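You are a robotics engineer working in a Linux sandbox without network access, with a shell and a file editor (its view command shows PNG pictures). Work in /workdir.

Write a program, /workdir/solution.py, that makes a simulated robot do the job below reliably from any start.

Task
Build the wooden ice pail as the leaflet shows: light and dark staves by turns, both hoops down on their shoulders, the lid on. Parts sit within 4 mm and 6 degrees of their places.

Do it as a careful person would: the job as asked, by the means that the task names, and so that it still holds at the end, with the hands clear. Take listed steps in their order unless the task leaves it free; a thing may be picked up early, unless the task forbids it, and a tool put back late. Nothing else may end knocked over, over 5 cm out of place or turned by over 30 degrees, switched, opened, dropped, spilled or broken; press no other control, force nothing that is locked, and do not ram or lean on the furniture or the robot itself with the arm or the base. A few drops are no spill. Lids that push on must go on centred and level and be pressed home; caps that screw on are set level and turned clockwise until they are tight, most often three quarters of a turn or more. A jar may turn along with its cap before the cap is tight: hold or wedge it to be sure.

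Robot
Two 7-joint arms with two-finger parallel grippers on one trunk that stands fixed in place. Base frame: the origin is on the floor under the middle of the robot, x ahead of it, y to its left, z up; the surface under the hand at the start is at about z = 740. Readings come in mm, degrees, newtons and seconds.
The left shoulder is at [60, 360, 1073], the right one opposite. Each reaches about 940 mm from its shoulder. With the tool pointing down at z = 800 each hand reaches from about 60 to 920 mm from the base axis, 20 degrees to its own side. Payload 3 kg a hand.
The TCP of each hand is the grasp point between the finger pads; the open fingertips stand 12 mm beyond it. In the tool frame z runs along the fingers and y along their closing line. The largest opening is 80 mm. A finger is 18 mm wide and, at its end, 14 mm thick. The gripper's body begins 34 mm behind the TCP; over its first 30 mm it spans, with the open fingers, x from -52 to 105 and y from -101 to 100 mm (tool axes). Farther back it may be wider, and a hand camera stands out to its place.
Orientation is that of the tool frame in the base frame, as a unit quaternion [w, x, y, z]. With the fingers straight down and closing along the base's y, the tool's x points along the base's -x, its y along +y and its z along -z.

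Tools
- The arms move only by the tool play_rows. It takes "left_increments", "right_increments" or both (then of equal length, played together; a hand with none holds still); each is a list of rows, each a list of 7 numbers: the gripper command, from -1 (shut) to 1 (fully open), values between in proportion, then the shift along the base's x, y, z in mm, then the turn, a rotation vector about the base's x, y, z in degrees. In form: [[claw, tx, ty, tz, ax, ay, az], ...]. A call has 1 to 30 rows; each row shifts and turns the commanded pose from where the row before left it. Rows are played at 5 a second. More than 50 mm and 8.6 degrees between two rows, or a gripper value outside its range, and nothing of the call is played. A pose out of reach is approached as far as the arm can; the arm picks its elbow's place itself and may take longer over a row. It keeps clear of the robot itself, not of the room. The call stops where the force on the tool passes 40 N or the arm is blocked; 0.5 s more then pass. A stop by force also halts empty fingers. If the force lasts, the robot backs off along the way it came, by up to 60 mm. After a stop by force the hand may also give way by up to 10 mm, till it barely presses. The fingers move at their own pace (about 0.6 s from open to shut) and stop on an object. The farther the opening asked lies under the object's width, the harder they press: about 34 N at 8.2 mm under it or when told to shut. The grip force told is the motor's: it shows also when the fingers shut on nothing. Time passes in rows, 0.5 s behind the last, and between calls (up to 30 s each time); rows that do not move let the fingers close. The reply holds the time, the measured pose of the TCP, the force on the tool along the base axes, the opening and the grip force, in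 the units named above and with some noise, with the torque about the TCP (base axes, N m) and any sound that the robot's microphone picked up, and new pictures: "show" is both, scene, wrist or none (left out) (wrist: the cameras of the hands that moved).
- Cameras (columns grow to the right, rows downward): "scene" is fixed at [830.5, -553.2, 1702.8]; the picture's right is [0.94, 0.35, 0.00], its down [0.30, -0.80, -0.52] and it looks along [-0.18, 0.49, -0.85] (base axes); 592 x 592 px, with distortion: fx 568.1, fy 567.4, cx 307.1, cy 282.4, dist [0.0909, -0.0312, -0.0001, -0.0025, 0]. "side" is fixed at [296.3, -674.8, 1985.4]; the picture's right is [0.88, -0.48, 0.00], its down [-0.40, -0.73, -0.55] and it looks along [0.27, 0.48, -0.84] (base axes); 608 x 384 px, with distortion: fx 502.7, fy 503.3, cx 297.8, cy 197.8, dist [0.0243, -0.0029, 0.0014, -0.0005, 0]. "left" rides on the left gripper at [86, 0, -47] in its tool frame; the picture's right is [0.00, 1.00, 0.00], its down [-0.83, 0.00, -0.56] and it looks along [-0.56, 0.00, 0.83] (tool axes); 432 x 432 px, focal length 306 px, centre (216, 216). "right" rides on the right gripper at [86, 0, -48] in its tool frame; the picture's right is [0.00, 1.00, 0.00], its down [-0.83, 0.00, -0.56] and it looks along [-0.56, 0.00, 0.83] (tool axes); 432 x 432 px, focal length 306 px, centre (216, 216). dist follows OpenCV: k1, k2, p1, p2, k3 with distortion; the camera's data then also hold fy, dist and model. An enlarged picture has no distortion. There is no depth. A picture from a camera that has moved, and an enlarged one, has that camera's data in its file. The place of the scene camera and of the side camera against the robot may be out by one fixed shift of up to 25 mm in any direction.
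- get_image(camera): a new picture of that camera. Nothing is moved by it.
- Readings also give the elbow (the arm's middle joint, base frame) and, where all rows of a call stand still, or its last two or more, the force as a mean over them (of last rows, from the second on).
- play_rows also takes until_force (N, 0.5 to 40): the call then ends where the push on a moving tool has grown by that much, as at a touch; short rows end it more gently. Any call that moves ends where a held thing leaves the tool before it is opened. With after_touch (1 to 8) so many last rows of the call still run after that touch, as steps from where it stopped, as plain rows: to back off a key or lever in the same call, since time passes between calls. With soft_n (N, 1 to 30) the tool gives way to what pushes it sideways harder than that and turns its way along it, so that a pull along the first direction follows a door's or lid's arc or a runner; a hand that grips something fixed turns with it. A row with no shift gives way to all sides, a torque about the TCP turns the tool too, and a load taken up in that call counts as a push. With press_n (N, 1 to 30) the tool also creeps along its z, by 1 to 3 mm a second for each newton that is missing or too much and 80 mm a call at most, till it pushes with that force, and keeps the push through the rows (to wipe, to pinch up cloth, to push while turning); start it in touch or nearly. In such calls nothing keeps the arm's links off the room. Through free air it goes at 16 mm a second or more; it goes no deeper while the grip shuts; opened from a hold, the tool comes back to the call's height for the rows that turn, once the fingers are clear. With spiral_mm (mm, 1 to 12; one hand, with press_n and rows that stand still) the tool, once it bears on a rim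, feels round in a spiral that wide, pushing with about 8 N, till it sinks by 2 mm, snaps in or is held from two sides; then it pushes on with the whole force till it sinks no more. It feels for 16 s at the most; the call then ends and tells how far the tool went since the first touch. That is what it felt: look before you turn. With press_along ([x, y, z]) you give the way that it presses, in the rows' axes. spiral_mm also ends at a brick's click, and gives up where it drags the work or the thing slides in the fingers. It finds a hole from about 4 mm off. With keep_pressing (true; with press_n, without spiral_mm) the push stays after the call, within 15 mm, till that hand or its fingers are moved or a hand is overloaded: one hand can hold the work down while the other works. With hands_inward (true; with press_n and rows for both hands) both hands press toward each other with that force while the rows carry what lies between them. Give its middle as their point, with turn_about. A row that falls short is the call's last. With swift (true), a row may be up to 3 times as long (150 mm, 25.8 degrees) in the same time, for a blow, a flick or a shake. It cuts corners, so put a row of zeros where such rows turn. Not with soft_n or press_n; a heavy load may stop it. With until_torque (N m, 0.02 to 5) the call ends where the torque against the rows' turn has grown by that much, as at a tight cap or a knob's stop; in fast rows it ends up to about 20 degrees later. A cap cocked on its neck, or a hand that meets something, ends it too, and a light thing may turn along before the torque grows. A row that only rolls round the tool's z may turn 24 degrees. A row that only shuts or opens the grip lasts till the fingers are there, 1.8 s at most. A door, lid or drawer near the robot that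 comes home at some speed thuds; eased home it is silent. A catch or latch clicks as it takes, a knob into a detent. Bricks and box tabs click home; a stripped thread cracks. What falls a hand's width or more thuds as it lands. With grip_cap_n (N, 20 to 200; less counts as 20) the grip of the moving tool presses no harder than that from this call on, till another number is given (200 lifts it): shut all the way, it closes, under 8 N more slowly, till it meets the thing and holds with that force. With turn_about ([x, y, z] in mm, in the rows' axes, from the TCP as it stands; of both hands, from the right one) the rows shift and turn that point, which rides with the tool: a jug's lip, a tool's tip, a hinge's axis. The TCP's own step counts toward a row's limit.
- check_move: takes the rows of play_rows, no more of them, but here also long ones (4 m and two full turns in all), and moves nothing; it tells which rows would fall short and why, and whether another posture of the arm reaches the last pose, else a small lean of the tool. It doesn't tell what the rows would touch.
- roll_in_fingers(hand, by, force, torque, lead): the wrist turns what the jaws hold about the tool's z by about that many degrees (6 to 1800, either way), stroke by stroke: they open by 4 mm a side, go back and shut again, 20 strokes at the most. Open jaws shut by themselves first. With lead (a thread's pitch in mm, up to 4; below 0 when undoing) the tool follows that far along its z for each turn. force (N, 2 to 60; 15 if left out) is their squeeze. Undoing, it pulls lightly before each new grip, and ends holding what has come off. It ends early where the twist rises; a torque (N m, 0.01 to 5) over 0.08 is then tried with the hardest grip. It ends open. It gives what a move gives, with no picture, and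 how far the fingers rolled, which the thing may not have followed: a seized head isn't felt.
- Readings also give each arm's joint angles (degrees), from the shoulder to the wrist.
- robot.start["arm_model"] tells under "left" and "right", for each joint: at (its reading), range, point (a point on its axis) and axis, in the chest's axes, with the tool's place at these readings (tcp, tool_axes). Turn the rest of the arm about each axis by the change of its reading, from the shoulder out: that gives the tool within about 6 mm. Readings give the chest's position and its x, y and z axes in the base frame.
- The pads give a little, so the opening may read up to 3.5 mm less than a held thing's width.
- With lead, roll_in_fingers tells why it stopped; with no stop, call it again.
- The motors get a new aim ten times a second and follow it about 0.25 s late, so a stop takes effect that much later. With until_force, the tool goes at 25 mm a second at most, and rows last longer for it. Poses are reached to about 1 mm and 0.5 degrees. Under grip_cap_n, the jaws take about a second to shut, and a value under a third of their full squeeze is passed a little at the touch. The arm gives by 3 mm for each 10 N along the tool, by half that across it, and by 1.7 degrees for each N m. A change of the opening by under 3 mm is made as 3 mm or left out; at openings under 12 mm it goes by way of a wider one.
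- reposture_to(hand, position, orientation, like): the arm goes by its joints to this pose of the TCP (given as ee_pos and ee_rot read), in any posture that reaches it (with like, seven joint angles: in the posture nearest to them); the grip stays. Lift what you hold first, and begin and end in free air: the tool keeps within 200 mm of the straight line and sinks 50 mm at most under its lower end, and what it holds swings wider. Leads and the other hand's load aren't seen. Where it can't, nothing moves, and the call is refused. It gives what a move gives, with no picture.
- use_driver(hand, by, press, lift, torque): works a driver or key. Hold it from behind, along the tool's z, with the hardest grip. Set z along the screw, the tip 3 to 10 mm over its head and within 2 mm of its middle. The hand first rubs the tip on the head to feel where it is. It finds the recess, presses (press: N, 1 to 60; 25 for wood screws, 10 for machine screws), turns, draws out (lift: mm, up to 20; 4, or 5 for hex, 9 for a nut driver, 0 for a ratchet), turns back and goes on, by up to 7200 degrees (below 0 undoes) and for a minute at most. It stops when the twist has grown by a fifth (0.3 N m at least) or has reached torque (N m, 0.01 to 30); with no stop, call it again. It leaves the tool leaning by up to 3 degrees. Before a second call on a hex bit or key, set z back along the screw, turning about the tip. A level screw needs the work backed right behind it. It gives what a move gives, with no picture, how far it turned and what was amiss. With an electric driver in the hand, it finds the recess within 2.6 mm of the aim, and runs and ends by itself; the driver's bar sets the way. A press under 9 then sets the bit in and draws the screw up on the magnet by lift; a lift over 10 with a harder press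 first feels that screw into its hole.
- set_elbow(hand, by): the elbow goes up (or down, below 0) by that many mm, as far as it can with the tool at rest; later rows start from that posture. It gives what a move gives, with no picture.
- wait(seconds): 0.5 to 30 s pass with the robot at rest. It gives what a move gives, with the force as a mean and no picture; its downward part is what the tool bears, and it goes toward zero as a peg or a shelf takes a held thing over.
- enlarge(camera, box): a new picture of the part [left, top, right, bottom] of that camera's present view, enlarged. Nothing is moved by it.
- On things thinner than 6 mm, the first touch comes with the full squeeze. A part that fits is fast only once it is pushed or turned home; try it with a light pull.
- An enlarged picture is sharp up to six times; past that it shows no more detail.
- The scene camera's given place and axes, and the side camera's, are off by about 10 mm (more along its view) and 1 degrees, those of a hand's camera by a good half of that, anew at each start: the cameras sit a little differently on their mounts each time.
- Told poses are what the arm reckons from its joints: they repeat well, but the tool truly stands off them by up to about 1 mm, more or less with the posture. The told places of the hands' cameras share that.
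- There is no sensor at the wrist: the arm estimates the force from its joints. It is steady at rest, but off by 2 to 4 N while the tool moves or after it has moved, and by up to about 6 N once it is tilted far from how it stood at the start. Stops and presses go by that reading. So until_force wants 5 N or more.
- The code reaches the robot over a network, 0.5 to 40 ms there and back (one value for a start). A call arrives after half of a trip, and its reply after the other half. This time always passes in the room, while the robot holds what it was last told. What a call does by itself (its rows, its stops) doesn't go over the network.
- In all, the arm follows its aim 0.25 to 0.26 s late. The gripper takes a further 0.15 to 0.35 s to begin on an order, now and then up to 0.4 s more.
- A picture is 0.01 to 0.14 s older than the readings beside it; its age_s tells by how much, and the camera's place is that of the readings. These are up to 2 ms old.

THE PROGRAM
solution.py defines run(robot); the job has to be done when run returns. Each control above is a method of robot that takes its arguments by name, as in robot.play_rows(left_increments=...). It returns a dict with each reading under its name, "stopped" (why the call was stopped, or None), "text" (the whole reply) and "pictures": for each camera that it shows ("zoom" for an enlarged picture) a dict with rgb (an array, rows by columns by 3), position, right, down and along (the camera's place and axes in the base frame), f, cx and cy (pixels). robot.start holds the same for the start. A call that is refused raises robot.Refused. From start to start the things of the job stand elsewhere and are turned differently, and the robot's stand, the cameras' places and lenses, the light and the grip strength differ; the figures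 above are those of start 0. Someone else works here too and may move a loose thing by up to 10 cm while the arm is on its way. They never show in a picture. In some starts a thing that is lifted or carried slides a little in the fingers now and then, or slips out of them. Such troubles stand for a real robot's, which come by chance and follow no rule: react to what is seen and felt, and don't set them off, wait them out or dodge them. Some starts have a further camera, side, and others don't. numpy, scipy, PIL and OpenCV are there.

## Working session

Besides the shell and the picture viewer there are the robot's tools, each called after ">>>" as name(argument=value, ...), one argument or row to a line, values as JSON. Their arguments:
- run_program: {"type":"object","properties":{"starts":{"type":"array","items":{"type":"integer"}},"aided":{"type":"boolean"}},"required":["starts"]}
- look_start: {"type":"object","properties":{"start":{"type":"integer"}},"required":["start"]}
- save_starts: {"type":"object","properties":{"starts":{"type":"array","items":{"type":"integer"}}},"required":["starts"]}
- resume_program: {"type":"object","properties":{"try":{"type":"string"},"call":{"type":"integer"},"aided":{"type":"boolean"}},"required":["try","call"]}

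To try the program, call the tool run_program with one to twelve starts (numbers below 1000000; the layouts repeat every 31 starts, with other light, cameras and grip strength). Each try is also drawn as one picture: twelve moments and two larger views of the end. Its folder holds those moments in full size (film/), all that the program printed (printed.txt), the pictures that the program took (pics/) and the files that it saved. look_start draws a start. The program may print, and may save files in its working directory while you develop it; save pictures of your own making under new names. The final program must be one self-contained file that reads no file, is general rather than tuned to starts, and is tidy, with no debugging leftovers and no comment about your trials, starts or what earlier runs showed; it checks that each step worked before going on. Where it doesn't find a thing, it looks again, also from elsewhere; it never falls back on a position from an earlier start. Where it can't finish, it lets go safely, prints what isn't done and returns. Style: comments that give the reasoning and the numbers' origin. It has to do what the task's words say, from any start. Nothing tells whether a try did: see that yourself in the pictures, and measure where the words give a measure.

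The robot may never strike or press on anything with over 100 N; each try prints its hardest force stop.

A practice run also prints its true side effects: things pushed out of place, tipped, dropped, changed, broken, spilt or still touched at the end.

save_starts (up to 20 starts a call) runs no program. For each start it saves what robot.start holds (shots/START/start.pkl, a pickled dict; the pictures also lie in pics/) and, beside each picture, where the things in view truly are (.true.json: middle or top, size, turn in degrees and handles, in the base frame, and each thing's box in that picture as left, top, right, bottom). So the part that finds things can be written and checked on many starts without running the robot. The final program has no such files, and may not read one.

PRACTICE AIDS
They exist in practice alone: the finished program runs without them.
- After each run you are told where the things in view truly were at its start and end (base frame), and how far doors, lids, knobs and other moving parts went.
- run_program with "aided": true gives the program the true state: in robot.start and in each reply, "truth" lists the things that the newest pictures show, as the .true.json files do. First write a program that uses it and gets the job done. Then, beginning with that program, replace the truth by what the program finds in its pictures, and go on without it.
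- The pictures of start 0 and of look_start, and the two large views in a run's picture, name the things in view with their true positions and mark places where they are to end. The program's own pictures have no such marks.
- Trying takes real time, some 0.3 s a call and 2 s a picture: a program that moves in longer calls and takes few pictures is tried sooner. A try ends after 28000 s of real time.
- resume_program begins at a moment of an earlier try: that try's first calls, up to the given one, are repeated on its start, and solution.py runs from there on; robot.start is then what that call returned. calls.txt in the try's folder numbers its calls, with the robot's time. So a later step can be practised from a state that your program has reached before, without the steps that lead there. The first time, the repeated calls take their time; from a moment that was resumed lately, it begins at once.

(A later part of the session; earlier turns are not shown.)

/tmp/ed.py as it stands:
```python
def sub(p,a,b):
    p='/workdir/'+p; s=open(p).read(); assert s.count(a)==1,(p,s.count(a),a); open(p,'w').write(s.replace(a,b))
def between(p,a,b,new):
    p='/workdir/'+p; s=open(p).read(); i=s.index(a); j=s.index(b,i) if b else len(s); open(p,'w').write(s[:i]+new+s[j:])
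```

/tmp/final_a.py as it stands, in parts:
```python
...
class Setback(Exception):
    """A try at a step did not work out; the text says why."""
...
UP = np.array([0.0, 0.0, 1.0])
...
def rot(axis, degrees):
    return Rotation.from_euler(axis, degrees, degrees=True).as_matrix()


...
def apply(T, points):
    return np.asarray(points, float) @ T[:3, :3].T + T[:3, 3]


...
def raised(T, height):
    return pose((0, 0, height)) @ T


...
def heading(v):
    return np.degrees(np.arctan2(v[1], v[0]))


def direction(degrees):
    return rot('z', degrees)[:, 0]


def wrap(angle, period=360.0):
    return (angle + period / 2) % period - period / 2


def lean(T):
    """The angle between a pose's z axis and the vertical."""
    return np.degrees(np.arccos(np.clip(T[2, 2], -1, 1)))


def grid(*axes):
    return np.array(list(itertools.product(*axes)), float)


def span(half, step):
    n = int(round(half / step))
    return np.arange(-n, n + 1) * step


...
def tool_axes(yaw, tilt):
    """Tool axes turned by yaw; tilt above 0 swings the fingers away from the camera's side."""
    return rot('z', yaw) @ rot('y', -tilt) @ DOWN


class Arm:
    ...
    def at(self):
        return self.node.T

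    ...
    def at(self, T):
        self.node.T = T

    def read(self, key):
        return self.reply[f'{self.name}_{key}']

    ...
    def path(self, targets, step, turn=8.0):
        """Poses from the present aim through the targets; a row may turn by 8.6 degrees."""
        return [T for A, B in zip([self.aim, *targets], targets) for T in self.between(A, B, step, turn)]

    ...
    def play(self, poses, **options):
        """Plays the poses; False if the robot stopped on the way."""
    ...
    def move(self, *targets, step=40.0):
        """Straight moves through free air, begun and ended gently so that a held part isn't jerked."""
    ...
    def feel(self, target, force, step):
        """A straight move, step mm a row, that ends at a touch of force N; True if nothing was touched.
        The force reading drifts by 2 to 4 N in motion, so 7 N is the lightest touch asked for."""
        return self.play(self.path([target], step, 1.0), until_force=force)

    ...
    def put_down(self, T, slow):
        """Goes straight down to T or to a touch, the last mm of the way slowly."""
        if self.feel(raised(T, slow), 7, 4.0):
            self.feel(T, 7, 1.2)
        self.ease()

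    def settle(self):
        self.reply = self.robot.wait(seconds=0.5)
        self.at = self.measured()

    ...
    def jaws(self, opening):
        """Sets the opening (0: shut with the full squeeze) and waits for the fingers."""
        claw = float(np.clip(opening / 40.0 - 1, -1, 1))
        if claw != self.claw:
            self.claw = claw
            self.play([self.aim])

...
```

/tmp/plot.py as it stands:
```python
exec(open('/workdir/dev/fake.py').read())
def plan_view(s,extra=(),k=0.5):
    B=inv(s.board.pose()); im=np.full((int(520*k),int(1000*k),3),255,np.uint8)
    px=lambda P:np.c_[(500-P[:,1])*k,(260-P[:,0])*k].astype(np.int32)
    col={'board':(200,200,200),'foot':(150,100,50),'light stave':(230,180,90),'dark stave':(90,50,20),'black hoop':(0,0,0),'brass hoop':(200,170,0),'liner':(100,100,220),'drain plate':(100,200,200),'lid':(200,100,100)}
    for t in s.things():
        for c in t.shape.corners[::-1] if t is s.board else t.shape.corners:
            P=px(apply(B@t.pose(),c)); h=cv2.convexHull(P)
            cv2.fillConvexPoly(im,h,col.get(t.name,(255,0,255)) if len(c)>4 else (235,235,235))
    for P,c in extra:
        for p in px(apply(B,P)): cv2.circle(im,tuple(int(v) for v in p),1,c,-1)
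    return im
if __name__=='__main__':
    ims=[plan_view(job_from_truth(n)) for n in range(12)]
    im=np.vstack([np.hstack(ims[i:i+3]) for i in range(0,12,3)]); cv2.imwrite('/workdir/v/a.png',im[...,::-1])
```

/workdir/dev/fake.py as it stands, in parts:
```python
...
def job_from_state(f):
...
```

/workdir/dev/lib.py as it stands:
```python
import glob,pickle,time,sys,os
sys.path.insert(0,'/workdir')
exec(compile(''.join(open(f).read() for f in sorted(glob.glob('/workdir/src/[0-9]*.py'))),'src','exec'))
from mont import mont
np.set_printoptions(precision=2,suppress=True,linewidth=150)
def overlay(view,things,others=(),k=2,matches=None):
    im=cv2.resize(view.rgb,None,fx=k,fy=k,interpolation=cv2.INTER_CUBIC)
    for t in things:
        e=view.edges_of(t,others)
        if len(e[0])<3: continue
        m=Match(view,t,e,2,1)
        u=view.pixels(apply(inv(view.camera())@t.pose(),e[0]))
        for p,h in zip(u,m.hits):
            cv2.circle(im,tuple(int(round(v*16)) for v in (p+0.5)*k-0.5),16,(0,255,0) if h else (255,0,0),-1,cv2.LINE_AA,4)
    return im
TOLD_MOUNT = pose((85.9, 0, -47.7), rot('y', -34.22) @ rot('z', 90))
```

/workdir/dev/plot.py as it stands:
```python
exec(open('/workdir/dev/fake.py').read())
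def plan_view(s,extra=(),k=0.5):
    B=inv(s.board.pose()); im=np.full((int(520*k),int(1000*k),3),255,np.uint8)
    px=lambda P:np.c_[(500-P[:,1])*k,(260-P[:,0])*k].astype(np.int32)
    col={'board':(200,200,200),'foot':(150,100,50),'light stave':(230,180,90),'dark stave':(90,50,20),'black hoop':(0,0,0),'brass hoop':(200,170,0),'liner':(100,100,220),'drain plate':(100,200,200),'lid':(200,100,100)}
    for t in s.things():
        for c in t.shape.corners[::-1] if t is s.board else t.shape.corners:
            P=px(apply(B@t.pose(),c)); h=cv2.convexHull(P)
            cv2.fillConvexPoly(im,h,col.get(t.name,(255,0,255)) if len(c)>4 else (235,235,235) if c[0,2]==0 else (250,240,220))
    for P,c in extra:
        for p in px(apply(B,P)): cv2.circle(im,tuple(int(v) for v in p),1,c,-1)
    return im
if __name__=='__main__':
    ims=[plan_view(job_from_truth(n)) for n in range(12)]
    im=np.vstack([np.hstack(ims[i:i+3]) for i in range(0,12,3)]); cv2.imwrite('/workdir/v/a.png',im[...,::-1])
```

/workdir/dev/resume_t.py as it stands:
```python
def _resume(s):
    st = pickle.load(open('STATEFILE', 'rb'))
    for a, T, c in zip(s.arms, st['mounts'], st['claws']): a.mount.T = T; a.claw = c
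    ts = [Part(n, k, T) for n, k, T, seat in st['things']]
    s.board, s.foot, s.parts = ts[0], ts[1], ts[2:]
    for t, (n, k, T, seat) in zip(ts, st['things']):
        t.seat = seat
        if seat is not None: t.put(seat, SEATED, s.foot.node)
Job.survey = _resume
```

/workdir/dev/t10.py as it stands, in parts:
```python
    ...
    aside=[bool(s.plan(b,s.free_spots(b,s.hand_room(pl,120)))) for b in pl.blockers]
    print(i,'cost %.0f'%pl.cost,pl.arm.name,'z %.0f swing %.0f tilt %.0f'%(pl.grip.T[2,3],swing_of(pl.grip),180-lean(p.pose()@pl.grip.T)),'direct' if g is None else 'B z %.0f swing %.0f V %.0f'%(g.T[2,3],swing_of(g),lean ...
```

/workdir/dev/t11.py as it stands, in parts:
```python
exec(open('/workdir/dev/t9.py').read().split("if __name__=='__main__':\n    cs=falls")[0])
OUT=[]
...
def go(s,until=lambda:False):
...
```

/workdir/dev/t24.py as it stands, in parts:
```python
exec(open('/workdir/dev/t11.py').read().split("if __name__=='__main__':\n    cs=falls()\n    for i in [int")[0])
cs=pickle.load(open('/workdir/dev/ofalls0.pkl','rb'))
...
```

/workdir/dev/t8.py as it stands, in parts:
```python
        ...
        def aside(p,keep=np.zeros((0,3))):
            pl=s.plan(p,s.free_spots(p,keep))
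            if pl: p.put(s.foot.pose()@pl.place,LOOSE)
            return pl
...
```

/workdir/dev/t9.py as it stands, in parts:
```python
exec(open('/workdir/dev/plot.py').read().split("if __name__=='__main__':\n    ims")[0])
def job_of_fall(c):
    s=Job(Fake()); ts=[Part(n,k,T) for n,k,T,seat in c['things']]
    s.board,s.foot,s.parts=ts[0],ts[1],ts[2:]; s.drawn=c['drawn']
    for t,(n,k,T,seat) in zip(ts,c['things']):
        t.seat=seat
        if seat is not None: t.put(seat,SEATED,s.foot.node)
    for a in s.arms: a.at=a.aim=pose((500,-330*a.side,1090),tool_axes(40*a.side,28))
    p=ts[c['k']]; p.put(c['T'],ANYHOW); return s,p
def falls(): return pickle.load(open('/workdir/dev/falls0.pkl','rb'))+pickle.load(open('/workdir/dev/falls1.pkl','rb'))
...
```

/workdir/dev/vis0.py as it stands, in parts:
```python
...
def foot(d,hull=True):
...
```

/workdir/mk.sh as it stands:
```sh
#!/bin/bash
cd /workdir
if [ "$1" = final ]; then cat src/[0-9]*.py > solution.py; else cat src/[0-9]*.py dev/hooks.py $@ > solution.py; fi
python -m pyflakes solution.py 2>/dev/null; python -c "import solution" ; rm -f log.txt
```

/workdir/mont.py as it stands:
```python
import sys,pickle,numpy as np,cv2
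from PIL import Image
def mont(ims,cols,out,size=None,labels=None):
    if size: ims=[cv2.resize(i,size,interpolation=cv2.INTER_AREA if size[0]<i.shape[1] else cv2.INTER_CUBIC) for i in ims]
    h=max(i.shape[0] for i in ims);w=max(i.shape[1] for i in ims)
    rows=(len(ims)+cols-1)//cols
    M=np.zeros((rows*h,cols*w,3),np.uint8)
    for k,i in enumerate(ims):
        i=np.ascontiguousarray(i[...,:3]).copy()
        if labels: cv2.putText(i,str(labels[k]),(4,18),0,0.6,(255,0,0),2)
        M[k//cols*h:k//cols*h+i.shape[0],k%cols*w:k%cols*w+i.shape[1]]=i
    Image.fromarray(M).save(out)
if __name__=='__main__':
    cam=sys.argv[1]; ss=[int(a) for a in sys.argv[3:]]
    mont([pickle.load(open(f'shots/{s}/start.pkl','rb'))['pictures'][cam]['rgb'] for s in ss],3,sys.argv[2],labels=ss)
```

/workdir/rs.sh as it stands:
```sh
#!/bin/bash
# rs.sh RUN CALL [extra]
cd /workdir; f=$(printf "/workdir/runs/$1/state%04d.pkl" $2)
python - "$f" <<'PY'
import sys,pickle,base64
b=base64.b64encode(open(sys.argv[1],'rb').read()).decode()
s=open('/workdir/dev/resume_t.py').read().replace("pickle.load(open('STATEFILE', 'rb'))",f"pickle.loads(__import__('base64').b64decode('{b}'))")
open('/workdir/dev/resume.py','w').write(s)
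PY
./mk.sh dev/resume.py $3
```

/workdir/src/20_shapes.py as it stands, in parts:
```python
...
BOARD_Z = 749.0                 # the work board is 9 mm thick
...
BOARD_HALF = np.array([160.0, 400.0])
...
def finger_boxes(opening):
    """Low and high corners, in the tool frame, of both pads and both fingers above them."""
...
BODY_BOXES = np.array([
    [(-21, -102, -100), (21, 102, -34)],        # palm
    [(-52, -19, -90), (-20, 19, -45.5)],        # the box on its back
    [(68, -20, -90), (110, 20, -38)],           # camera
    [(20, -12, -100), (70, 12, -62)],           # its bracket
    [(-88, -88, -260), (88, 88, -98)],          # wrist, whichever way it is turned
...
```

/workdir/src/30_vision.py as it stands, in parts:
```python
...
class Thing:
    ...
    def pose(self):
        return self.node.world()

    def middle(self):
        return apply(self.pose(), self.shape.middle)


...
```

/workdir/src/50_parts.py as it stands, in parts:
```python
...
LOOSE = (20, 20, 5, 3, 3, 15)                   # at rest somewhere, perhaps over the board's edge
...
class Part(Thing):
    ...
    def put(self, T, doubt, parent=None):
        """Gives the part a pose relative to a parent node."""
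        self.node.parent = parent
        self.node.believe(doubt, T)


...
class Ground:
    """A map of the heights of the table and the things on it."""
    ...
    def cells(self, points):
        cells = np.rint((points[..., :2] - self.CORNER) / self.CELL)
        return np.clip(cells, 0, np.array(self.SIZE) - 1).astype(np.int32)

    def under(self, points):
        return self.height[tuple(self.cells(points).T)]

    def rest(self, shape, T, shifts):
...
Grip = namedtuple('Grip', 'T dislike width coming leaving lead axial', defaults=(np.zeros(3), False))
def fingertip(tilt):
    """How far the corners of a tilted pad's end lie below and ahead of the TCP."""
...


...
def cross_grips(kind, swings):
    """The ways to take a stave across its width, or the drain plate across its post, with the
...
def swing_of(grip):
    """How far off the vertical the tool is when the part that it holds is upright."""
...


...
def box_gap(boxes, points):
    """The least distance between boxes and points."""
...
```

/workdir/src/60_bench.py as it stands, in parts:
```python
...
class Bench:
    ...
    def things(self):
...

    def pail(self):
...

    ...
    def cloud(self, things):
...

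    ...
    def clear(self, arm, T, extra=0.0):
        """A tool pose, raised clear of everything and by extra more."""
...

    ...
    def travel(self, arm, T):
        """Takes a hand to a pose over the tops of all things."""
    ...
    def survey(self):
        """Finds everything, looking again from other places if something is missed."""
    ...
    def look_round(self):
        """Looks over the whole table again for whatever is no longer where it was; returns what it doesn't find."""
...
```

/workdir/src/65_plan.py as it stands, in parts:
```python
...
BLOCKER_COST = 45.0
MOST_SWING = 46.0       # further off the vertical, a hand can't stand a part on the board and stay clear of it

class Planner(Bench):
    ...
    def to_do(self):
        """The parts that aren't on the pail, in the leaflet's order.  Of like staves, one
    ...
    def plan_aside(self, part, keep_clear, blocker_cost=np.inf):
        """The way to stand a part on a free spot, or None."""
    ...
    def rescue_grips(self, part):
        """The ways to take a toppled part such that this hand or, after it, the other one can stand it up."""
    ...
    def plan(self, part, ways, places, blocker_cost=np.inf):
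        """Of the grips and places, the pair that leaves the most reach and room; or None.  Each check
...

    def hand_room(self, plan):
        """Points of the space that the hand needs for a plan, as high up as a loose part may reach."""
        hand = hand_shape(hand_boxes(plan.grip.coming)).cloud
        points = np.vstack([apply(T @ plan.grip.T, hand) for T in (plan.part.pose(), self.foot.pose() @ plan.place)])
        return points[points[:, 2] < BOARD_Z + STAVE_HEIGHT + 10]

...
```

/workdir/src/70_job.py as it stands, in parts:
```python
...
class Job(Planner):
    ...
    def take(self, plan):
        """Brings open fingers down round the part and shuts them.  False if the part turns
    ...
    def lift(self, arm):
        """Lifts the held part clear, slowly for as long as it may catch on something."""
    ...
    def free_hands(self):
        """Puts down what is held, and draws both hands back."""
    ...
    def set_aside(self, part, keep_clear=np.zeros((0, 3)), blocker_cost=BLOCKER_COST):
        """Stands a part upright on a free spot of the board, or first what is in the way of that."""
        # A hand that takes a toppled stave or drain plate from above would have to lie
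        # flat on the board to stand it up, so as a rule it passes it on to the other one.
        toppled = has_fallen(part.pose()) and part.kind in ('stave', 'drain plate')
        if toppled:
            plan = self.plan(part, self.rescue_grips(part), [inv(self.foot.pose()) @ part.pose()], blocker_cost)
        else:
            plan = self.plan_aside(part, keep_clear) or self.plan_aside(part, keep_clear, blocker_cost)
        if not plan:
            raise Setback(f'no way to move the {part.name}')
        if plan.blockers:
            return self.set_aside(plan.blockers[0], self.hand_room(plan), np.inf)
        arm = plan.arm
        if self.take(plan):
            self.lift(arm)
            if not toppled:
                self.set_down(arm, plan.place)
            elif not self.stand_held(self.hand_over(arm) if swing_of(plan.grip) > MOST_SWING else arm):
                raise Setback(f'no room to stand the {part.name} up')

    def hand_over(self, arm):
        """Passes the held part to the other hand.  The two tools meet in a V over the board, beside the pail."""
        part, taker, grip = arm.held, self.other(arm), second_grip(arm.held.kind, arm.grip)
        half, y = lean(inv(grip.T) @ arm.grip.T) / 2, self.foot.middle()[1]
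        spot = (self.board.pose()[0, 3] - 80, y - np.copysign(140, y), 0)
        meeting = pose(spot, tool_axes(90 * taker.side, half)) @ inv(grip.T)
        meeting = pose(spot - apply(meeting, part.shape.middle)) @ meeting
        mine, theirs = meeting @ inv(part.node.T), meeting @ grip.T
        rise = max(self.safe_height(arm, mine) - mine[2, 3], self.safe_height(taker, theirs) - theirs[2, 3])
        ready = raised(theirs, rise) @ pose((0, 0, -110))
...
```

```bash
cd /workdir && sed -i 's/m\.hits/m.marks>0.25/' dev/lib.py && cat > dev/t30.py <<'EOF'
exec(open('/workdir/dev/t9.py').read().split("if __name__=='__main__':\n    cs=falls")[0])
def any_grips(s,part):
    rest, ground = part.pose(), Ground([s.board] + s.pail())
    for grip in cross_grips(part.kind, span(135, 15)):
        T = rest @ grip.T
        sweep = grip.width / 2 + np.array([-1, 12, 25])
        tips = apply(T, grid((-9, 9), np.r_[-sweep, sweep], [12]))
        rise = max(0.0, (ground.under(tips) - tips[:, 2]).max() + 1.2)
        if lean(T) > 130 and tips[:, 2].min() + rise < apply(T, (0, 0, 2.5))[2] + 4:
            grip = grip._replace(T=inv(rest) @ raised(T, rise))
            if box_gap(BODY_BOXES, apply(inv(grip.T), part.shape.cloud)) > 4:
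                yield grip._replace(dislike=0.5 * (180 - lean(T)) + 0.5 * rise)
cs=falls(); ims=[]
for i in [-1,0,7,31,35,37,44,50,51,54,60,67,68,83,94,108,143,147,155,156,170,178,188,193]:
    if i<0:
        s=job_from_state('/workdir/runs/045_start110/state0089.pkl'); p=s.to_do()[0]
    else: s,p=job_of_fall(cs[i])
    gs=list(any_grips(s,p)); pl=s.plan(p,gs,[inv(s.foot.pose())@p.pose()],BLOCKER_COST)
    print(i,'lean %.0f z %.0f'%(lean(p.pose()),p.middle()[2]-BOARD_Z),len(gs),len(list(s.rescue_grips(p))),pl and ('z %.0f swing %.0f'%(pl.grip.T[2,3],swing_of(pl.grip)),[b.name for b in pl.blockers]),flush=True)
    im=plan_view(s,[(s.cloud([p]),(255,0,0))],0.4); cv2.putText(im,str(i),(2,14),0,0.5,(0,0,255)); ims.append(im)
im=np.vstack([np.hstack(ims[i:i+4]) for i in range(0,24,4)]); cv2.imwrite('/workdir/v/a.png',im[...,::-1])
EOF
OMP_NUM_THREADS=1 python dev/t30.py
```

```text
-1 lean 89 z 6 21 8 ('z 99 swing 90', ['liner'])
0 lean 90 z 7 25 9 ('z 98 swing 105', [])
7 lean 104 z 5 77 64 ('z 20 swing 105', ['brass hoop'])
31 lean 93 z 6 49 46 ('z 99 swing 90', ['brass hoop'])
35 lean 115 z 24 57 47 None
37 lean 104 z 15 57 49 None
44 lean 112 z 31 26 11 ('z 97 swing 105', [])
50 lean 93 z 13 15 15 None
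51 lean 93 z 6 60 48 None
54 lean 90 z 18 0 0 None
60 lean 101 z 16 44 24 ('z 100 swing 75', [])
67 lean 101 z 33 52 32 ('z 99 swing 90', ['liner'])
68 lean 90 z 18 46 25 ('z 100 swing 75', ['drain plate'])
83 lean 104 z 14 60 52 None
94 lean 93 z 18 74 50 None
108 lean 93 z 17 27 15 None
143 lean 79 z 24 48 28 None
147 lean 93 z 6 84 72 None
155 lean 82 z 14 16 4 None
156 lean 93 z 17 35 25 None
170 lean 90 z 37 74 61 None
178 lean 112 z 31 64 49 None
188 lean 104 z 25 45 27 ('z 98 swing 105', [])
193 lean 93 z 17 27 27 None
```

View /workdir/v/a.png

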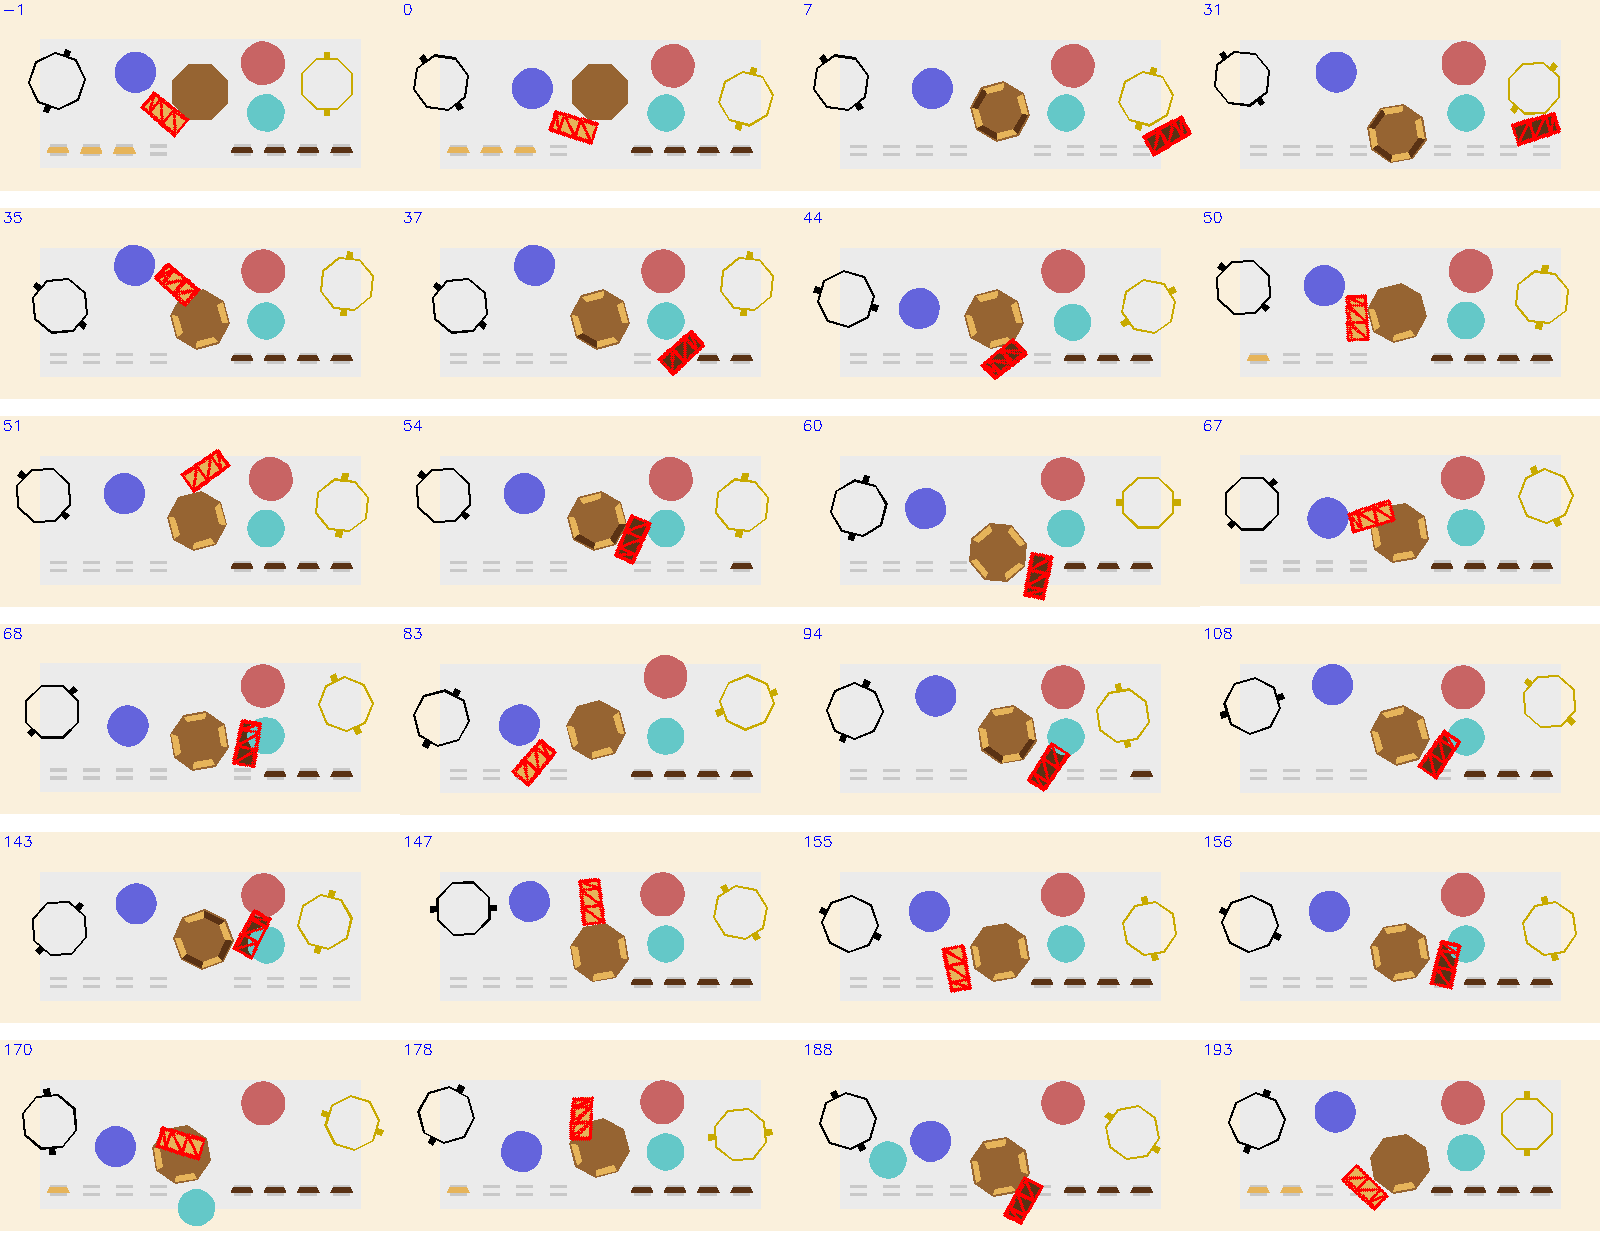

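```bash
cd /workdir && cp -r src /tmp/src_bak9 && cat > /tmp/e4.py <<'EOF'
import sys; sys.path.insert(0, '/tmp')
from ed import *
sub('src/65_plan.py', """MOST_SWING = 46.0 """, """SHOVE = 45.0            # a push this short can't take the 42 mm palm past a thing that is clear of both its ends
MOST_SWING = 46.0 """)
sub('src/65_plan.py', '''    def hand_room(self, plan):
''', '''    def if_clearable(self, plan):
        """The plan, unless something that is in its way can't be set aside."""
        return plan if plan and all(self.plan_aside(p, self.hand_room(plan)) for p in plan.blockers) else None

    def plan_rescue(self, part, blocker_cost):
        """The way to take a toppled part up from where it lies, or None."""
        here = [inv(self.foot.pose()) @ part.pose()]
        return self.if_clearable(self.plan(part, self.rescue_grips(part), here, blocker_cost))

    def pushes(self, part, way, ground):
        """The ways to set the shut fingers 5 mm behind a part, in line with its middle, to push it along a heading."""
        points, ahead = self.cloud([part]), direction(way)
        line = points[abs((points - part.middle()) @ direction(way + 90)) < 8]
        rear = line[line @ ahead < (line @ ahead).min() + 4]
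        for turn, tilt in grid(np.arange(0, 360, 45), span(45, 15)):
            for back in range(14, 50, 3):
                T = pose(rear.mean(0) - back * ahead, tool_axes(way + turn, tilt))
                tips = apply(T, grid((-9, 0, 9), (-14, 0, 14), [12]))
                track = tips + np.linspace(0, SHOVE, 10)[:, None, None] * ahead
                # The fingertips reach down to the part's lower edge, but pass 2 mm over what it lies on.
                low = max(rear[:, 2].min(), tips[:, 2].min() + (ground.under(track) - tips[:, 2]).max() + 2)
                T = raised(T, low - tips[:, 2].min())
                if low < rear[:, 2].max() - 3 and box_gap(finger_boxes(0), apply(inv(T), points)) > 5:
                    yield Grip(inv(part.pose()) @ T, 0.3 * abs(tilt) + 0.2 * (turn % 90), 0, 0, 0)
                    break

    def plan_shove(self, part):
        """The way to push a toppled part towards the nearest place where it can be taken, or None."""
        rest, points = part.pose(), self.cloud([part])
        ground = Ground([t for t in self.things() if t is not part])
        sunk = np.maximum(ground.under(points) - points[:, 2], 0).max()     # the map has only each solid's top
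        for length, way in grid(SHOVE * np.arange(1, 4), heading(rest[:3, 2]) + np.arange(0, 360, 45)):
            shifts = np.arange(5, length + 1, 5)[:, None] * direction(way)
            climb = (ground.under(points + shifts[:, None]) - points[:, 2]).max()
            end = apply(inv(self.board.pose()), part.middle() + shifts[-1])
            if climb < min(sunk, 6) + 2 and (abs(end[:2]) < BOARD_HALF - 15).all():
                place = inv(self.foot.pose()) @ pose(SHOVE * direction(way)) @ rest
                plan = self.if_clearable(self.plan(part, self.pushes(part, way, ground), [place], BLOCKER_COST))
                part.put(pose(shifts[-1]) @ rest, LOOSE)
                helps = plan and self.plan_rescue(part, BLOCKER_COST)
                part.put(rest, LOOSE)
                if helps:
                    return plan
        return None

    def hand_room(self, plan):
''')
sub('src/70_job.py', """            plan = self.plan(part, self.rescue_grips(part), [inv(self.foot.pose()) @ part.pose()], blocker_cost)
""", """            plan = self.plan_rescue(part, blocker_cost) or self.plan_shove(part)
""")
sub('src/70_job.py', """        arm = plan.arm
        if self.take(plan):
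            self.lift(arm)
            if not toppled:
""", """        arm = plan.arm
        if not plan.grip.width:
            self.shove(plan)
        elif self.take(plan):
            self.lift(arm)
            if not toppled:
""")
sub('src/70_job.py', '''    def hand_over(self, arm):
''', '''    def shove(self, plan):
        """Pushes a part along with the shut fingers.  It may swing aside, so everything is looked at again."""
        part, arm = plan.part, plan.arm
        behind, there = part.pose() @ plan.grip.T, self.foot.pose() @ plan.place
        self.travel(arm, self.clear(arm, behind))
        arm.jaws(0)
        if arm.feel(behind, 10, 5.0):
            arm.feel(there @ plan.grip.T, 10, 3.0)
            arm.feel(pose(0.1 * (behind[:3, 3] - arm.aim[:3, 3])) @ arm.aim, 10, 3.0)
            part.put(there, LOOSE)
        part.lost = True
        self.free_hands()
        if self.look_round():
            raise Setback(f'something is out of sight after the {part.name} was pushed')

    def hand_over(self, arm):
''')
EOF
python /tmp/e4.py && cat > dev/t31.py <<'EOF'
exec(open('/workdir/dev/t11.py').read().rsplit("if __name__=='__main__':",1)[0])
def _shove(s,pl):
    p=pl.part; T=s.foot.pose()@pl.place; d=T[:3,3]-p.pose()[:3,3]
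    g=Ground([t for t in s.things() if t is not p]); best=None; mid=apply(T,p.shape.middle); h=heading(T[:3,2]); face=0 if T[2,0]<0 else 180
    for tip in np.arange(56.25,125,3.75):
        U=pose(mid,rot('z',h)@rot('y',tip)@rot('z',face))@pose(-p.shape.middle)
        P=apply(U,p.shape.cloud); U=raised(U,(g.firm[tuple(g.cells(P).T)]-P[:,2]).max()); z=apply(U,(5.6,0,49))[2]
        if best is None or z<best[0]: best=(z,U)
    OUT.append('SHOVE[%s way %.0f rel %.0f tilt %.0f dz %.0f]'%(pl.arm.name[0],heading(d),wrap(heading(d)-h),180-lean(p.pose()@pl.grip.T),best[1][2,3]-T[2,3])); p.put(best[1],LOOSE)
Job.shove=_shove
cs=falls()
L=[-1,0,7,31,35,37,44,50,51,54,60,67,68,83,94,108,143,147,155,156,170,178,188,193]
for i in [int(a) for a in sys.argv[2:]] or L[int(sys.argv[1])::2]:
    if i<0:
        s=job_from_state('/workdir/runs/045_start110/state0089.pkl'); p=s.to_do()[0]
        for a in s.arms: a.at=a.aim=pose((500,-330*a.side,1090),tool_axes(40*a.side,28))
    else: s,p=job_of_fall(cs[i])
    t=time.time(); print(i,go(s,lambda:p.seat is not None),'%.0fs'%(time.time()-t),flush=True)
EOF
export OMP_NUM_THREADS=1; (timeout 560 python dev/t31.py 0 > /tmp/f0.txt 2>&1 &  timeout 560 python dev/t31.py 1 > /tmp/f1.txt 2>&1; wait); cat /tmp/f0.txt /tmp/f1.txt | sort -n | cut -c1-220
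```

```text
                           ~~^^^^^^^^^^^^^^^^^^^^^^^^^^^^^
                           ~~^^^^^^^^^^^^^^^^^^^^^^^^^^^^^
    t=time.time(); print(i,go(s,lambda:p.seat is not None),'%.0fs'%(time.time()-t),flush=True)
    t=time.time(); print(i,go(s,lambda:p.seat is not None),'%.0fs'%(time.time()-t),flush=True)
  File "/workdir/dev/t31.py", line 18, in <module>
  File "/workdir/dev/t31.py", line 18, in <module>
  File "<string>", line 25, in go
  File "<string>", line 25, in go
  File "src", line 1765, in plan_shove
  File "src", line 1765, in plan_shove
  File "src", line 2054, in set_aside
  File "src", line 2054, in set_aside
  File "src", line 2160, in advance
  File "src", line 2160, in advance
Traceback (most recent call last):
Traceback (most recent call last):
ValueError: operands could not be broadcast together with shapes (281,9) (281,) 
ValueError: operands could not be broadcast together with shapes (281,9) (281,) 
```

```bash
cd /workdir && cat > /tmp/e5.py <<'EOF'
import sys; sys.path.insert(0, '/tmp')
from ed import *
sub('src/50_parts.py', '''    def under(self, points):
        return self.height[tuple(self.cells(points).T)]
''', '''    def depth(self, points):
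        """How far some points would have to rise to be over everything."""
        i, j = np.moveaxis(self.cells(points), -1, 0)
        return (self.height[i, j] - points[..., 2]).max()
''')
sub('src/65_plan.py', "(ground.under(tips) - tips[:, 2]).max() + 1.2", "ground.depth(tips) + 1.2")
sub('src/65_plan.py', "(ground.under(track) - tips[:, 2]).max() + 2", "ground.depth(track) + 2")
sub('src/65_plan.py', """        sunk = np.maximum(ground.under(points) - points[:, 2], 0).max()     # the map has only each solid's top
""", """        slack = np.clip(ground.depth(points), 0, 6) + 2         # the part's pose may have it a little too low
""")
sub('src/65_plan.py', """            climb = (ground.under(points + shifts[:, None]) - points[:, 2]).max()
""", "")
sub('src/65_plan.py', "if climb < min(sunk, 6) + 2 and", "if ground.depth(points + shifts[:, None]) < slack and")
EOF
python /tmp/e5.py; grep -n "\.under(" src/*.py
export OMP_NUM_THREADS=1; (timeout 560 python dev/t31.py 0 > /tmp/f0.txt 2>&1 &  timeout 560 python dev/t31.py 1 > /tmp/f1.txt 2>&1; wait); cat /tmp/f0.txt /tmp/f1.txt | sort -n | cut -c1-220
```

```text
-1 FAIL no way to move the light stave 3s
0 li:l0 <780 232> SHOVE[l way 73 rel 0 tilt 15 dz 0] li:l8 over <610 12> +liL0 23s
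7 FAIL no way to move the dark stave 3s
31 FAIL no way to move the dark stave 5s
35 FAIL no way to move the light stave 4s
37 SHOVE[r way -48 rel -0 tilt 0 dz -10] da:r0 <610 -68> da:r25 over <750 182> +daR0 +daL2 14s
44 SHOVE[r way -95 rel 135 tilt 30 dz -32] FAIL no way to move the dark stave 11s
50 FAIL no way to move the light stave 3s
51 FAIL no way to move the light stave 3s
54 FAIL no way to move the dark stave 0s
60 FAIL no way to move the dark stave 3s
67 FAIL no way to move the light stave 21s
68 dr:r0 <634 76> SHOVE[r way 171 rel -180 tilt 0 dz 5] da:r11 over <706 252> +daR0 +daL2 17s
83 SHOVE[l way -41 rel 0 tilt 0 dz -18] li:l0 <622 324> li:l10 over <687 -311> +liR4 19s
94 dr:r0 <609 79> SHOVE[r way 147 rel -0 tilt 0 dz 12] da:r34 over <732 226> +daL2 26s
108 dr:r0 <625 77> SHOVE[r way 146 rel -180 tilt 0 dz 0] da:r13 over <710 212> +daR0 +daL2 19s
143 FAIL no way to move the dark stave 4s
147 FAIL no way to move the light stave 5s
155 SHOVE[l way 57 rel -135 tilt 30 dz 0] li:l0 <611 194> li:l15 over <776 -324> +liR0 21s
156 dr:r0 <796 -334> SHOVE[r way 168 rel -180 tilt 0 dz 9] da:r7 over <676 204> +daR0 +daL2 27s
170 SHOVE[r way 74 rel 0 tilt 0 dz 21] FAIL no way to move the light stave 10s
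178 FAIL no way to move the light stave 5s
188 FAIL no way to move the dark stave 7s
193 SHOVE[l way -136 rel 0 tilt 0 dz 3] li:l44 over <867 -333> +liL0 +liR8 5s
```

```bash
cd /workdir && cat > dev/t32.py <<'EOF'
exec(open('/workdir/dev/t31.py').read().split("cs=falls()\nL=")[0])
cs=falls()
for i in [int(a) for a in sys.argv[1:]]:
    if i<0:
        s=job_from_state('/workdir/runs/045_start110/state0089.pkl'); part=s.to_do()[0]
        for a in s.arms: a.at=a.aim=pose((500,-330*a.side,1090),tool_axes(40*a.side,28))
    else: s,part=job_of_fall(cs[i])
    rest, points = part.pose(), s.cloud([part]); ground = Ground([t for t in s.things() if t is not part])
    print('==',i,part.middle(),'depth %.1f'%ground.depth(points),'axis %.0f'%heading(rest[:3,2]),'foot',s.foot.middle()[:2])
    for way in heading(rest[:3, 2]) + np.arange(0, 360, 45):
        cl=[round(float(ground.depth(points+np.arange(5,L+1,5)[:,None,None]*direction(way)))) for L in (45,90,135)]
        if cl[0]>20: continue
        ps=list(s.pushes(part,way,ground)); place = inv(s.foot.pose()) @ pose(SHOVE * direction(way)) @ rest
        pl=s.plan(part,ps,[place],BLOCKER_COST); h=[]
        for L in (45,90,135):
            part.put(pose(L*direction(way))@rest,LOOSE); h.append(int(bool(s.plan_rescue(part,BLOCKER_COST)))); part.put(rest,LOOSE)
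        print('  way %4.0f'%wrap(way),'climb',cl,'pushes',len(ps),'plan',pl and [b.name for b in pl.blockers],bool(s.if_clearable(pl)),'helps',h,flush=True)
EOF
export OMP_NUM_THREADS=1; (timeout 560 python dev/t32.py -1 7 31 35 50 51 > /tmp/f0.txt 2>&1 &  timeout 560 python dev/t32.py 54 60 143 147 178 188 > /tmp/f1.txt 2>&1; wait); cat /tmp/f0.txt /tmp/f1.txt | cut -c1-160
```

```text
== -1 [718.51   7.92 755.49] depth 0.6 axis 49 foot [772.1 -81.2]
  way   94 climb [1, 1, 1] pushes 0 plan None False helps [1, 1, 1]
  way  139 climb [12, 13, 111] pushes 0 plan None False helps [1, 1, 1]
  way -176 climb [1, 12, 12] pushes 48 plan ['liner'] False helps [1, 1, 1]
  way -131 climb [1, 1, 1] pushes 6 plan None False helps [0, 1, 1]
== 7 [ 661.87 -446.55  754.19] depth 0.0 axis -60 foot [722. -28.]
  way  -60 climb [0, 0, 0] pushes 56 plan [] True helps [1, 1, 1]
  way  -15 climb [13, 13, 13] pushes 56 plan [] True helps [0, 1, 1]
  way  120 climb [10, 18, 21] pushes 56 plan [] True helps [0, 1, 0]
  way  165 climb [8, 9, 9] pushes 40 plan [] True helps [1, 1, 1]
  way -150 climb [0, 0, 0] pushes 0 plan None False helps [1, 1, 1]
  way -105 climb [0, 0, 0] pushes 6 plan ['brass hoop'] True helps [1, 1, 1]
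== 31 [ 716.97 -417.71  754.91] depth 0.0 axis -73 foot [704.4  -68.94]
  way  -73 climb [0, 0, 0] pushes 56 plan [] True helps [0, 1, 1]
  way  -28 climb [12, 12, 12] pushes 26 plan [] True helps [0, 0, 0]
  way   17 climb [12, 12, 12] pushes 0 plan None False helps [0, 0, 0]
  way   62 climb [12, 12, 86] pushes 56 plan [] True helps [1, 1, 1]
  way  107 climb [12, 12, 12] pushes 56 plan [] True helps [0, 1, 1]
  way  152 climb [12, 12, 12] pushes 0 plan None False helps [0, 1, 1]
  way -163 climb [12, 12, 12] pushes 0 plan None False helps [1, 1, 1]
  way -118 climb [12, 12, 12] pushes 28 plan ['brass hoop'] False helps [1, 1, 1]
== 35 [809.96  30.53 772.57] depth 0.0 axis 49 foot [722. -28.]
  way -176 climb [11, 106, 118] pushes 56 plan None False helps [0, 0, 0]
  way -131 climb [19, 93, 109] pushes 2 plan None False helps [0, 0, 0]
  way  -86 climb [7, 79, 79] pushes 16 plan ['liner'] True helps [0, 0, 0]
  way  -41 climb [0, 0, 0] pushes 56 plan None False helps [0, 0, 0]
== 50 [714.58  77.99 761.56] depth 0.0 axis 4 foot [727. -21.]
  way    4 climb [0, 89, 90] pushes 56 plan [] True helps [0, 0, 0]
  way  139 climb [10, 11, 12] pushes 0 plan None False helps [1, 1, 1]
  way -176 climb [8, 9, 9] pushes 56 plan ['liner'] False helps [1, 1, 1]
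== 51 [853.43 -42.69 754.91] depth 0.0 axis -55 foot [727. -21.]
  way  -55 climb [0, 0, 0] pushes 50 plan None False helps [0, 0, 0]
  way  -10 climb [0, 0, 0] pushes 0 plan None False helps [0, 0, 0]
  way   35 climb [0, 0, 0] pushes 56 plan None False helps [0, 0, 0]
  way   80 climb [0, 0, 102] pushes 56 plan None False helps [0, 1, 1]
== 54 [ 680.67 -109.03  767.32] depth 0.0 axis 157 foot [727. -21.]
  way  157 climb [7, 7, 7] pushes 56 plan ['drain plate', 'lid'] True helps [1, 1, 1]
  way -158 climb [0, 0, 0] pushes 0 plan None False helps [0, 1, 1]
  way  -23 climb [8, 8, 31] pushes 56 plan [] True helps [1, 1, 0]
== 60 [642.29  -9.18 765.14] depth 0.0 axis 166 foot [706.91  86.97]
  way  166 climb [-2, -2, -2] pushes 56 plan ['dark stave', 'drain plate'] True helps [1, 1, 1]
  way -149 climb [-2, -2, -2] pushes 0 plan None False helps [1, 1, 1]
  way  -59 climb [5, 104, 111] pushes 56 plan [] True helps [0, 1, 1]
  way  -14 climb [8, 13, 13] pushes 56 plan [] True helps [0, 1, 1]
== 143 [ 734.83 -128.86  772.55] depth 0.0 axis -28 foot [725.39  -4.57]
  way  152 climb [0, 4, 4] pushes 40 plan [] True helps [0, 0, 1]
== 147 [822.71 -52.42 754.91] depth 0.0 axis 5 foot [695.01 -69.74]
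  way    5 climb [0, 0, 0] pushes 0 plan None False helps [0, 0, 0]
  way   50 climb [0, 0, 102] pushes 20 plan None False helps [0, 0, 1]
  way   95 climb [0, 104, 104] pushes 56 plan None False helps [0, 1, 1]
  way  -85 climb [0, 0, 18] pushes 56 plan None False helps [0, 0, 0]
  way  -40 climb [0, 0, 0] pushes 52 plan None False helps [0, 1, 1]
== 178 [798.4   14.21 779.58] depth 0.0 axis -3 foot [725. -30.]
  way   -3 climb [0, 0, 0] pushes 4 plan None False helps [1, 0, 0]
  way   42 climb [0, 0, 0] pushes 56 plan None False helps [1, 1, 1]
  way   87 climb [0, 63, 70] pushes 56 plan None False helps [1, 1, 1]
  way  -93 climb [8, 14, 14] pushes 56 plan None False helps [1, 1, 1]
  way  -48 climb [0, 0, 0] pushes 0 plan None False helps [1, 0, 1]
== 188 [ 605.09 -136.85  774.27] depth 0.0 axis 149 foot [691.01 -79.46]
  way  149 climb [-1, -1, -1] pushes 56 plan ['dark stave'] True helps [1, 1, 1]
  way -166 climb [-9, -9, -9] pushes 0 plan None False helps [1, 1, 1]
  way -121 climb [-9, -9, -9] pushes 0 plan None False helps [1, 1, 1]
  way  -76 climb [-5, 93, 95] pushes 56 plan [] True helps [0, 1, 1]
```

```bash
cd /workdir && cat > dev/exp_drag.py <<'EOF'

def _build(s):
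    s.survey(); part = s.to_do()[0]; arm = s.arms[0]
    for way, yaw, tilt, opening, force in ((-150, -41, 0, 0, 7), (170, -41, 0, 0, 12), (-10, 49, 20, 0, 7), (120, -41, -30, 16, 7)):
        before = part.pose()
        top = apply(before, (10.5 if before[2, 0] > 0 else 0, 0, 40))
        T = pose(top + fingertip(tilt)[0] * UP, tool_axes(yaw, tilt))
        s.travel(arm, s.clear(arm, T)); arm.jaws(opening)
        if arm.feel(raised(T, 8), 7, 4.0): arm.feel(raised(T, -10), force, 1.2)
        arm.settle(); print('pressed', arm.read('contact_force'), arm.at[:3, 3], T[:3, 3])
        ok = arm.play(arm.path([pose(25 * direction(way)) @ arm.aim], 4.0, 1.0))
        print('dragged', ok, arm.read('contact_force'), arm.at[:3, 3])
        arm.move(s.clear(arm, arm.aim))
        part.lost = True; s.look_round()
        print('way', way, 'moved', part.pose()[:3, 3] - before[:3, 3], 'wanted', 25 * direction(way), 'turn', heading(part.pose()[:3, 2]) - heading(before[:3, 2]))
Job.build = _build
EOF
./rs.sh 045_start110 89 dev/exp_drag.py
```

```text
(no output)
```

>>> resume_program(
  try="045_start110",
  call=89,
)

```text
start 110: the program ran to its end; ended at 397 s after 103 calls; force stops 0; side effects: none; picture: runs/046_start110/film.png
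truly, at the start (base frame, mm): pail foot middle [772.0, -81.0, 764.0], turned -91.0 degrees; light stave middle [628.0, 26.0, 804.0], turned -91.0 degrees; dark stave middle [625.0, -184.0, 804.0], turned -91.0 degrees; light stave middle [629.0, 109.0, 804.0], turned -91.0 degrees; dark stave middle [624.0, -267.0, 804.0], turned -91.0 degrees; light stave middle [630.0, 192.0, 804.0], turned -91.0 degrees; dark stave middle [622.0, -350.0, 804.0], turned -91.0 degrees; light stave middle [631.0, 275.0, 804.0], turned -91.0 degrees; dark stave middle [621.0, -433.0, 804.0], turned -91.0 degrees; black hoop middle [805.0, 276.0, 757.0], turned -20.0 degrees; brass hoop middle [787.0, -399.0, 755.0], turned -1.0 degrees; steel liner middle [824.0, 79.0, 801.0], turned -91.0 degrees; drain plate middle [717.0, -245.0, 793.0], turned -91.0 degrees; pail lid middle [842.0, -240.0, 770.0], turned -91.0 degrees; grey work board middle [742.0, -80.0, 750.0], turned -91.0 degrees
truly, at the end (base frame, mm): pail foot middle [775.0, -83.0, 764.0], turned -92.0 degrees; light stave middle [719.0, 8.0, 755.0], turned -41.0 degrees; dark stave middle [625.0, -184.0, 804.0], turned -91.0 degrees; light stave middle [629.0, 109.0, 804.0], turned -91.0 degrees; dark stave middle [624.0, -267.0, 804.0], turned -91.0 degrees; light stave middle [630.0, 192.0, 804.0], turned -91.0 degrees; dark stave middle [622.0, -350.0, 804.0], turned -91.0 degrees; light stave middle [631.0, 275.0, 804.0], turned -91.0 degrees; dark stave middle [621.0, -433.0, 804.0], turned -91.0 degrees; black hoop middle [805.0, 276.0, 757.0], turned -20.0 degrees; brass hoop middle [787.0, -399.0, 755.0], turned -1.0 degrees; steel liner middle [825.0, 78.0, 801.0], turned -91.0 degrees; drain plate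 middle [717.0, -245.0, 793.0], turned -91.0 degrees; pail lid middle [842.0, -240.0, 770.0], turned -91.0 degrees; door lever middle [389.0, 572.0, 1021.0], turned to -0.0 degrees (shut 0.0, open 40.0)
truly, parts that move: door lever turns from 0 (shut) to 40 (open) degrees: -0 at the start, -0 to -0 on the way, -0 at the end
pressed [-1.6, 0.2, 1.5] [707.6  -3.8 817.6] [708.21  -3.85 771.31]
dragged True [-0.1, 0.3, -0.1] [686.4 -16.2 816.2]
way -150 moved [ 0.05  0.19 -0.24] wanted [-21.65 -12.5   -0.  ] turn -0.004639561181299712
pressed [-1.2, -0.6, 1.4] [708.9  -3.9 817.9] [708.26  -3.7  771.19]
dragged True [-0.9, 0.1, -0.2] [684.5   0.4 818.6]
way 170 moved [-0.08  0.17  0.57] wanted [-24.62   4.34   0.  ] turn -0.21721262116947315
pressed [-0.4, -0.1, 2.0] [708.4  -4.3 776.4] [708.34  -3.53 773.75]
dragged True [-3.4, 0.4, 0.6] [732.5  -7.8 776.9]
way -10 moved [ 0.79 -0.61 -0.45] wanted [24.62 -4.34 -0.  ] turn 0.40783638129377664
pressed [-0.3, -0.2, 0.3] [687.6  21.4 821.3] [708.87  -3.98 774.01]
dragged True [0.2, -1.6, 0.5] [675.1  43.8 821.1]
way 120 moved [-0.2  -0.04  0.15] wanted [-12.5   21.65   0.  ] turn -0.08279242534948139
The pail is built.
calls 103 pics 26 robot time 396.5 real 395 cpu 171 elbows 386.8 -375.1
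```

```bash
cd /workdir && cat > dev/exp_drag.py <<'EOF'

def _build(s):
    s.survey(); part = s.to_do()[0]; arm = s.arms[0]
    for way, yaw, tilt, opening, force in ((-150, 45, 10, 0, 8), (140, 45, 0, 0, 16)):
        before = part.pose()
        top = apply(before, (13 if before[2, 0] > 0 else 0, 0, 34))
        T = pose(top + fingertip(tilt)[0] * UP, tool_axes(yaw, tilt))
        s.travel(arm, s.clear(arm, T)); arm.jaws(opening)
        arm.put_down(raised(T, -6), 14)
        arm.settle(); print('pressed', arm.read('contact_force'), arm.at[:3, 3], T[:3, 3])
        ok = arm.play([arm.aim] * 4 + arm.path([pose(20 * direction(way)) @ arm.aim], 3.0, 1.0), press_n=force, press_along=[0, 0, -1])
        print('dragged', ok, arm.reply['text'][:600])
        arm.aim = arm.at
        arm.move(s.clear(arm, arm.aim))
        part.lost = True; s.look_round()
        print('way', way, 'moved', part.pose()[:3, 3] - before[:3, 3], 'wanted', 20 * direction(way), 'turn', heading(part.pose()[:3, 2]) - heading(before[:3, 2]))
Job.build = _build
EOF
./rs.sh 045_start110 89 dev/exp_drag.py
```

```text
(no output)
```

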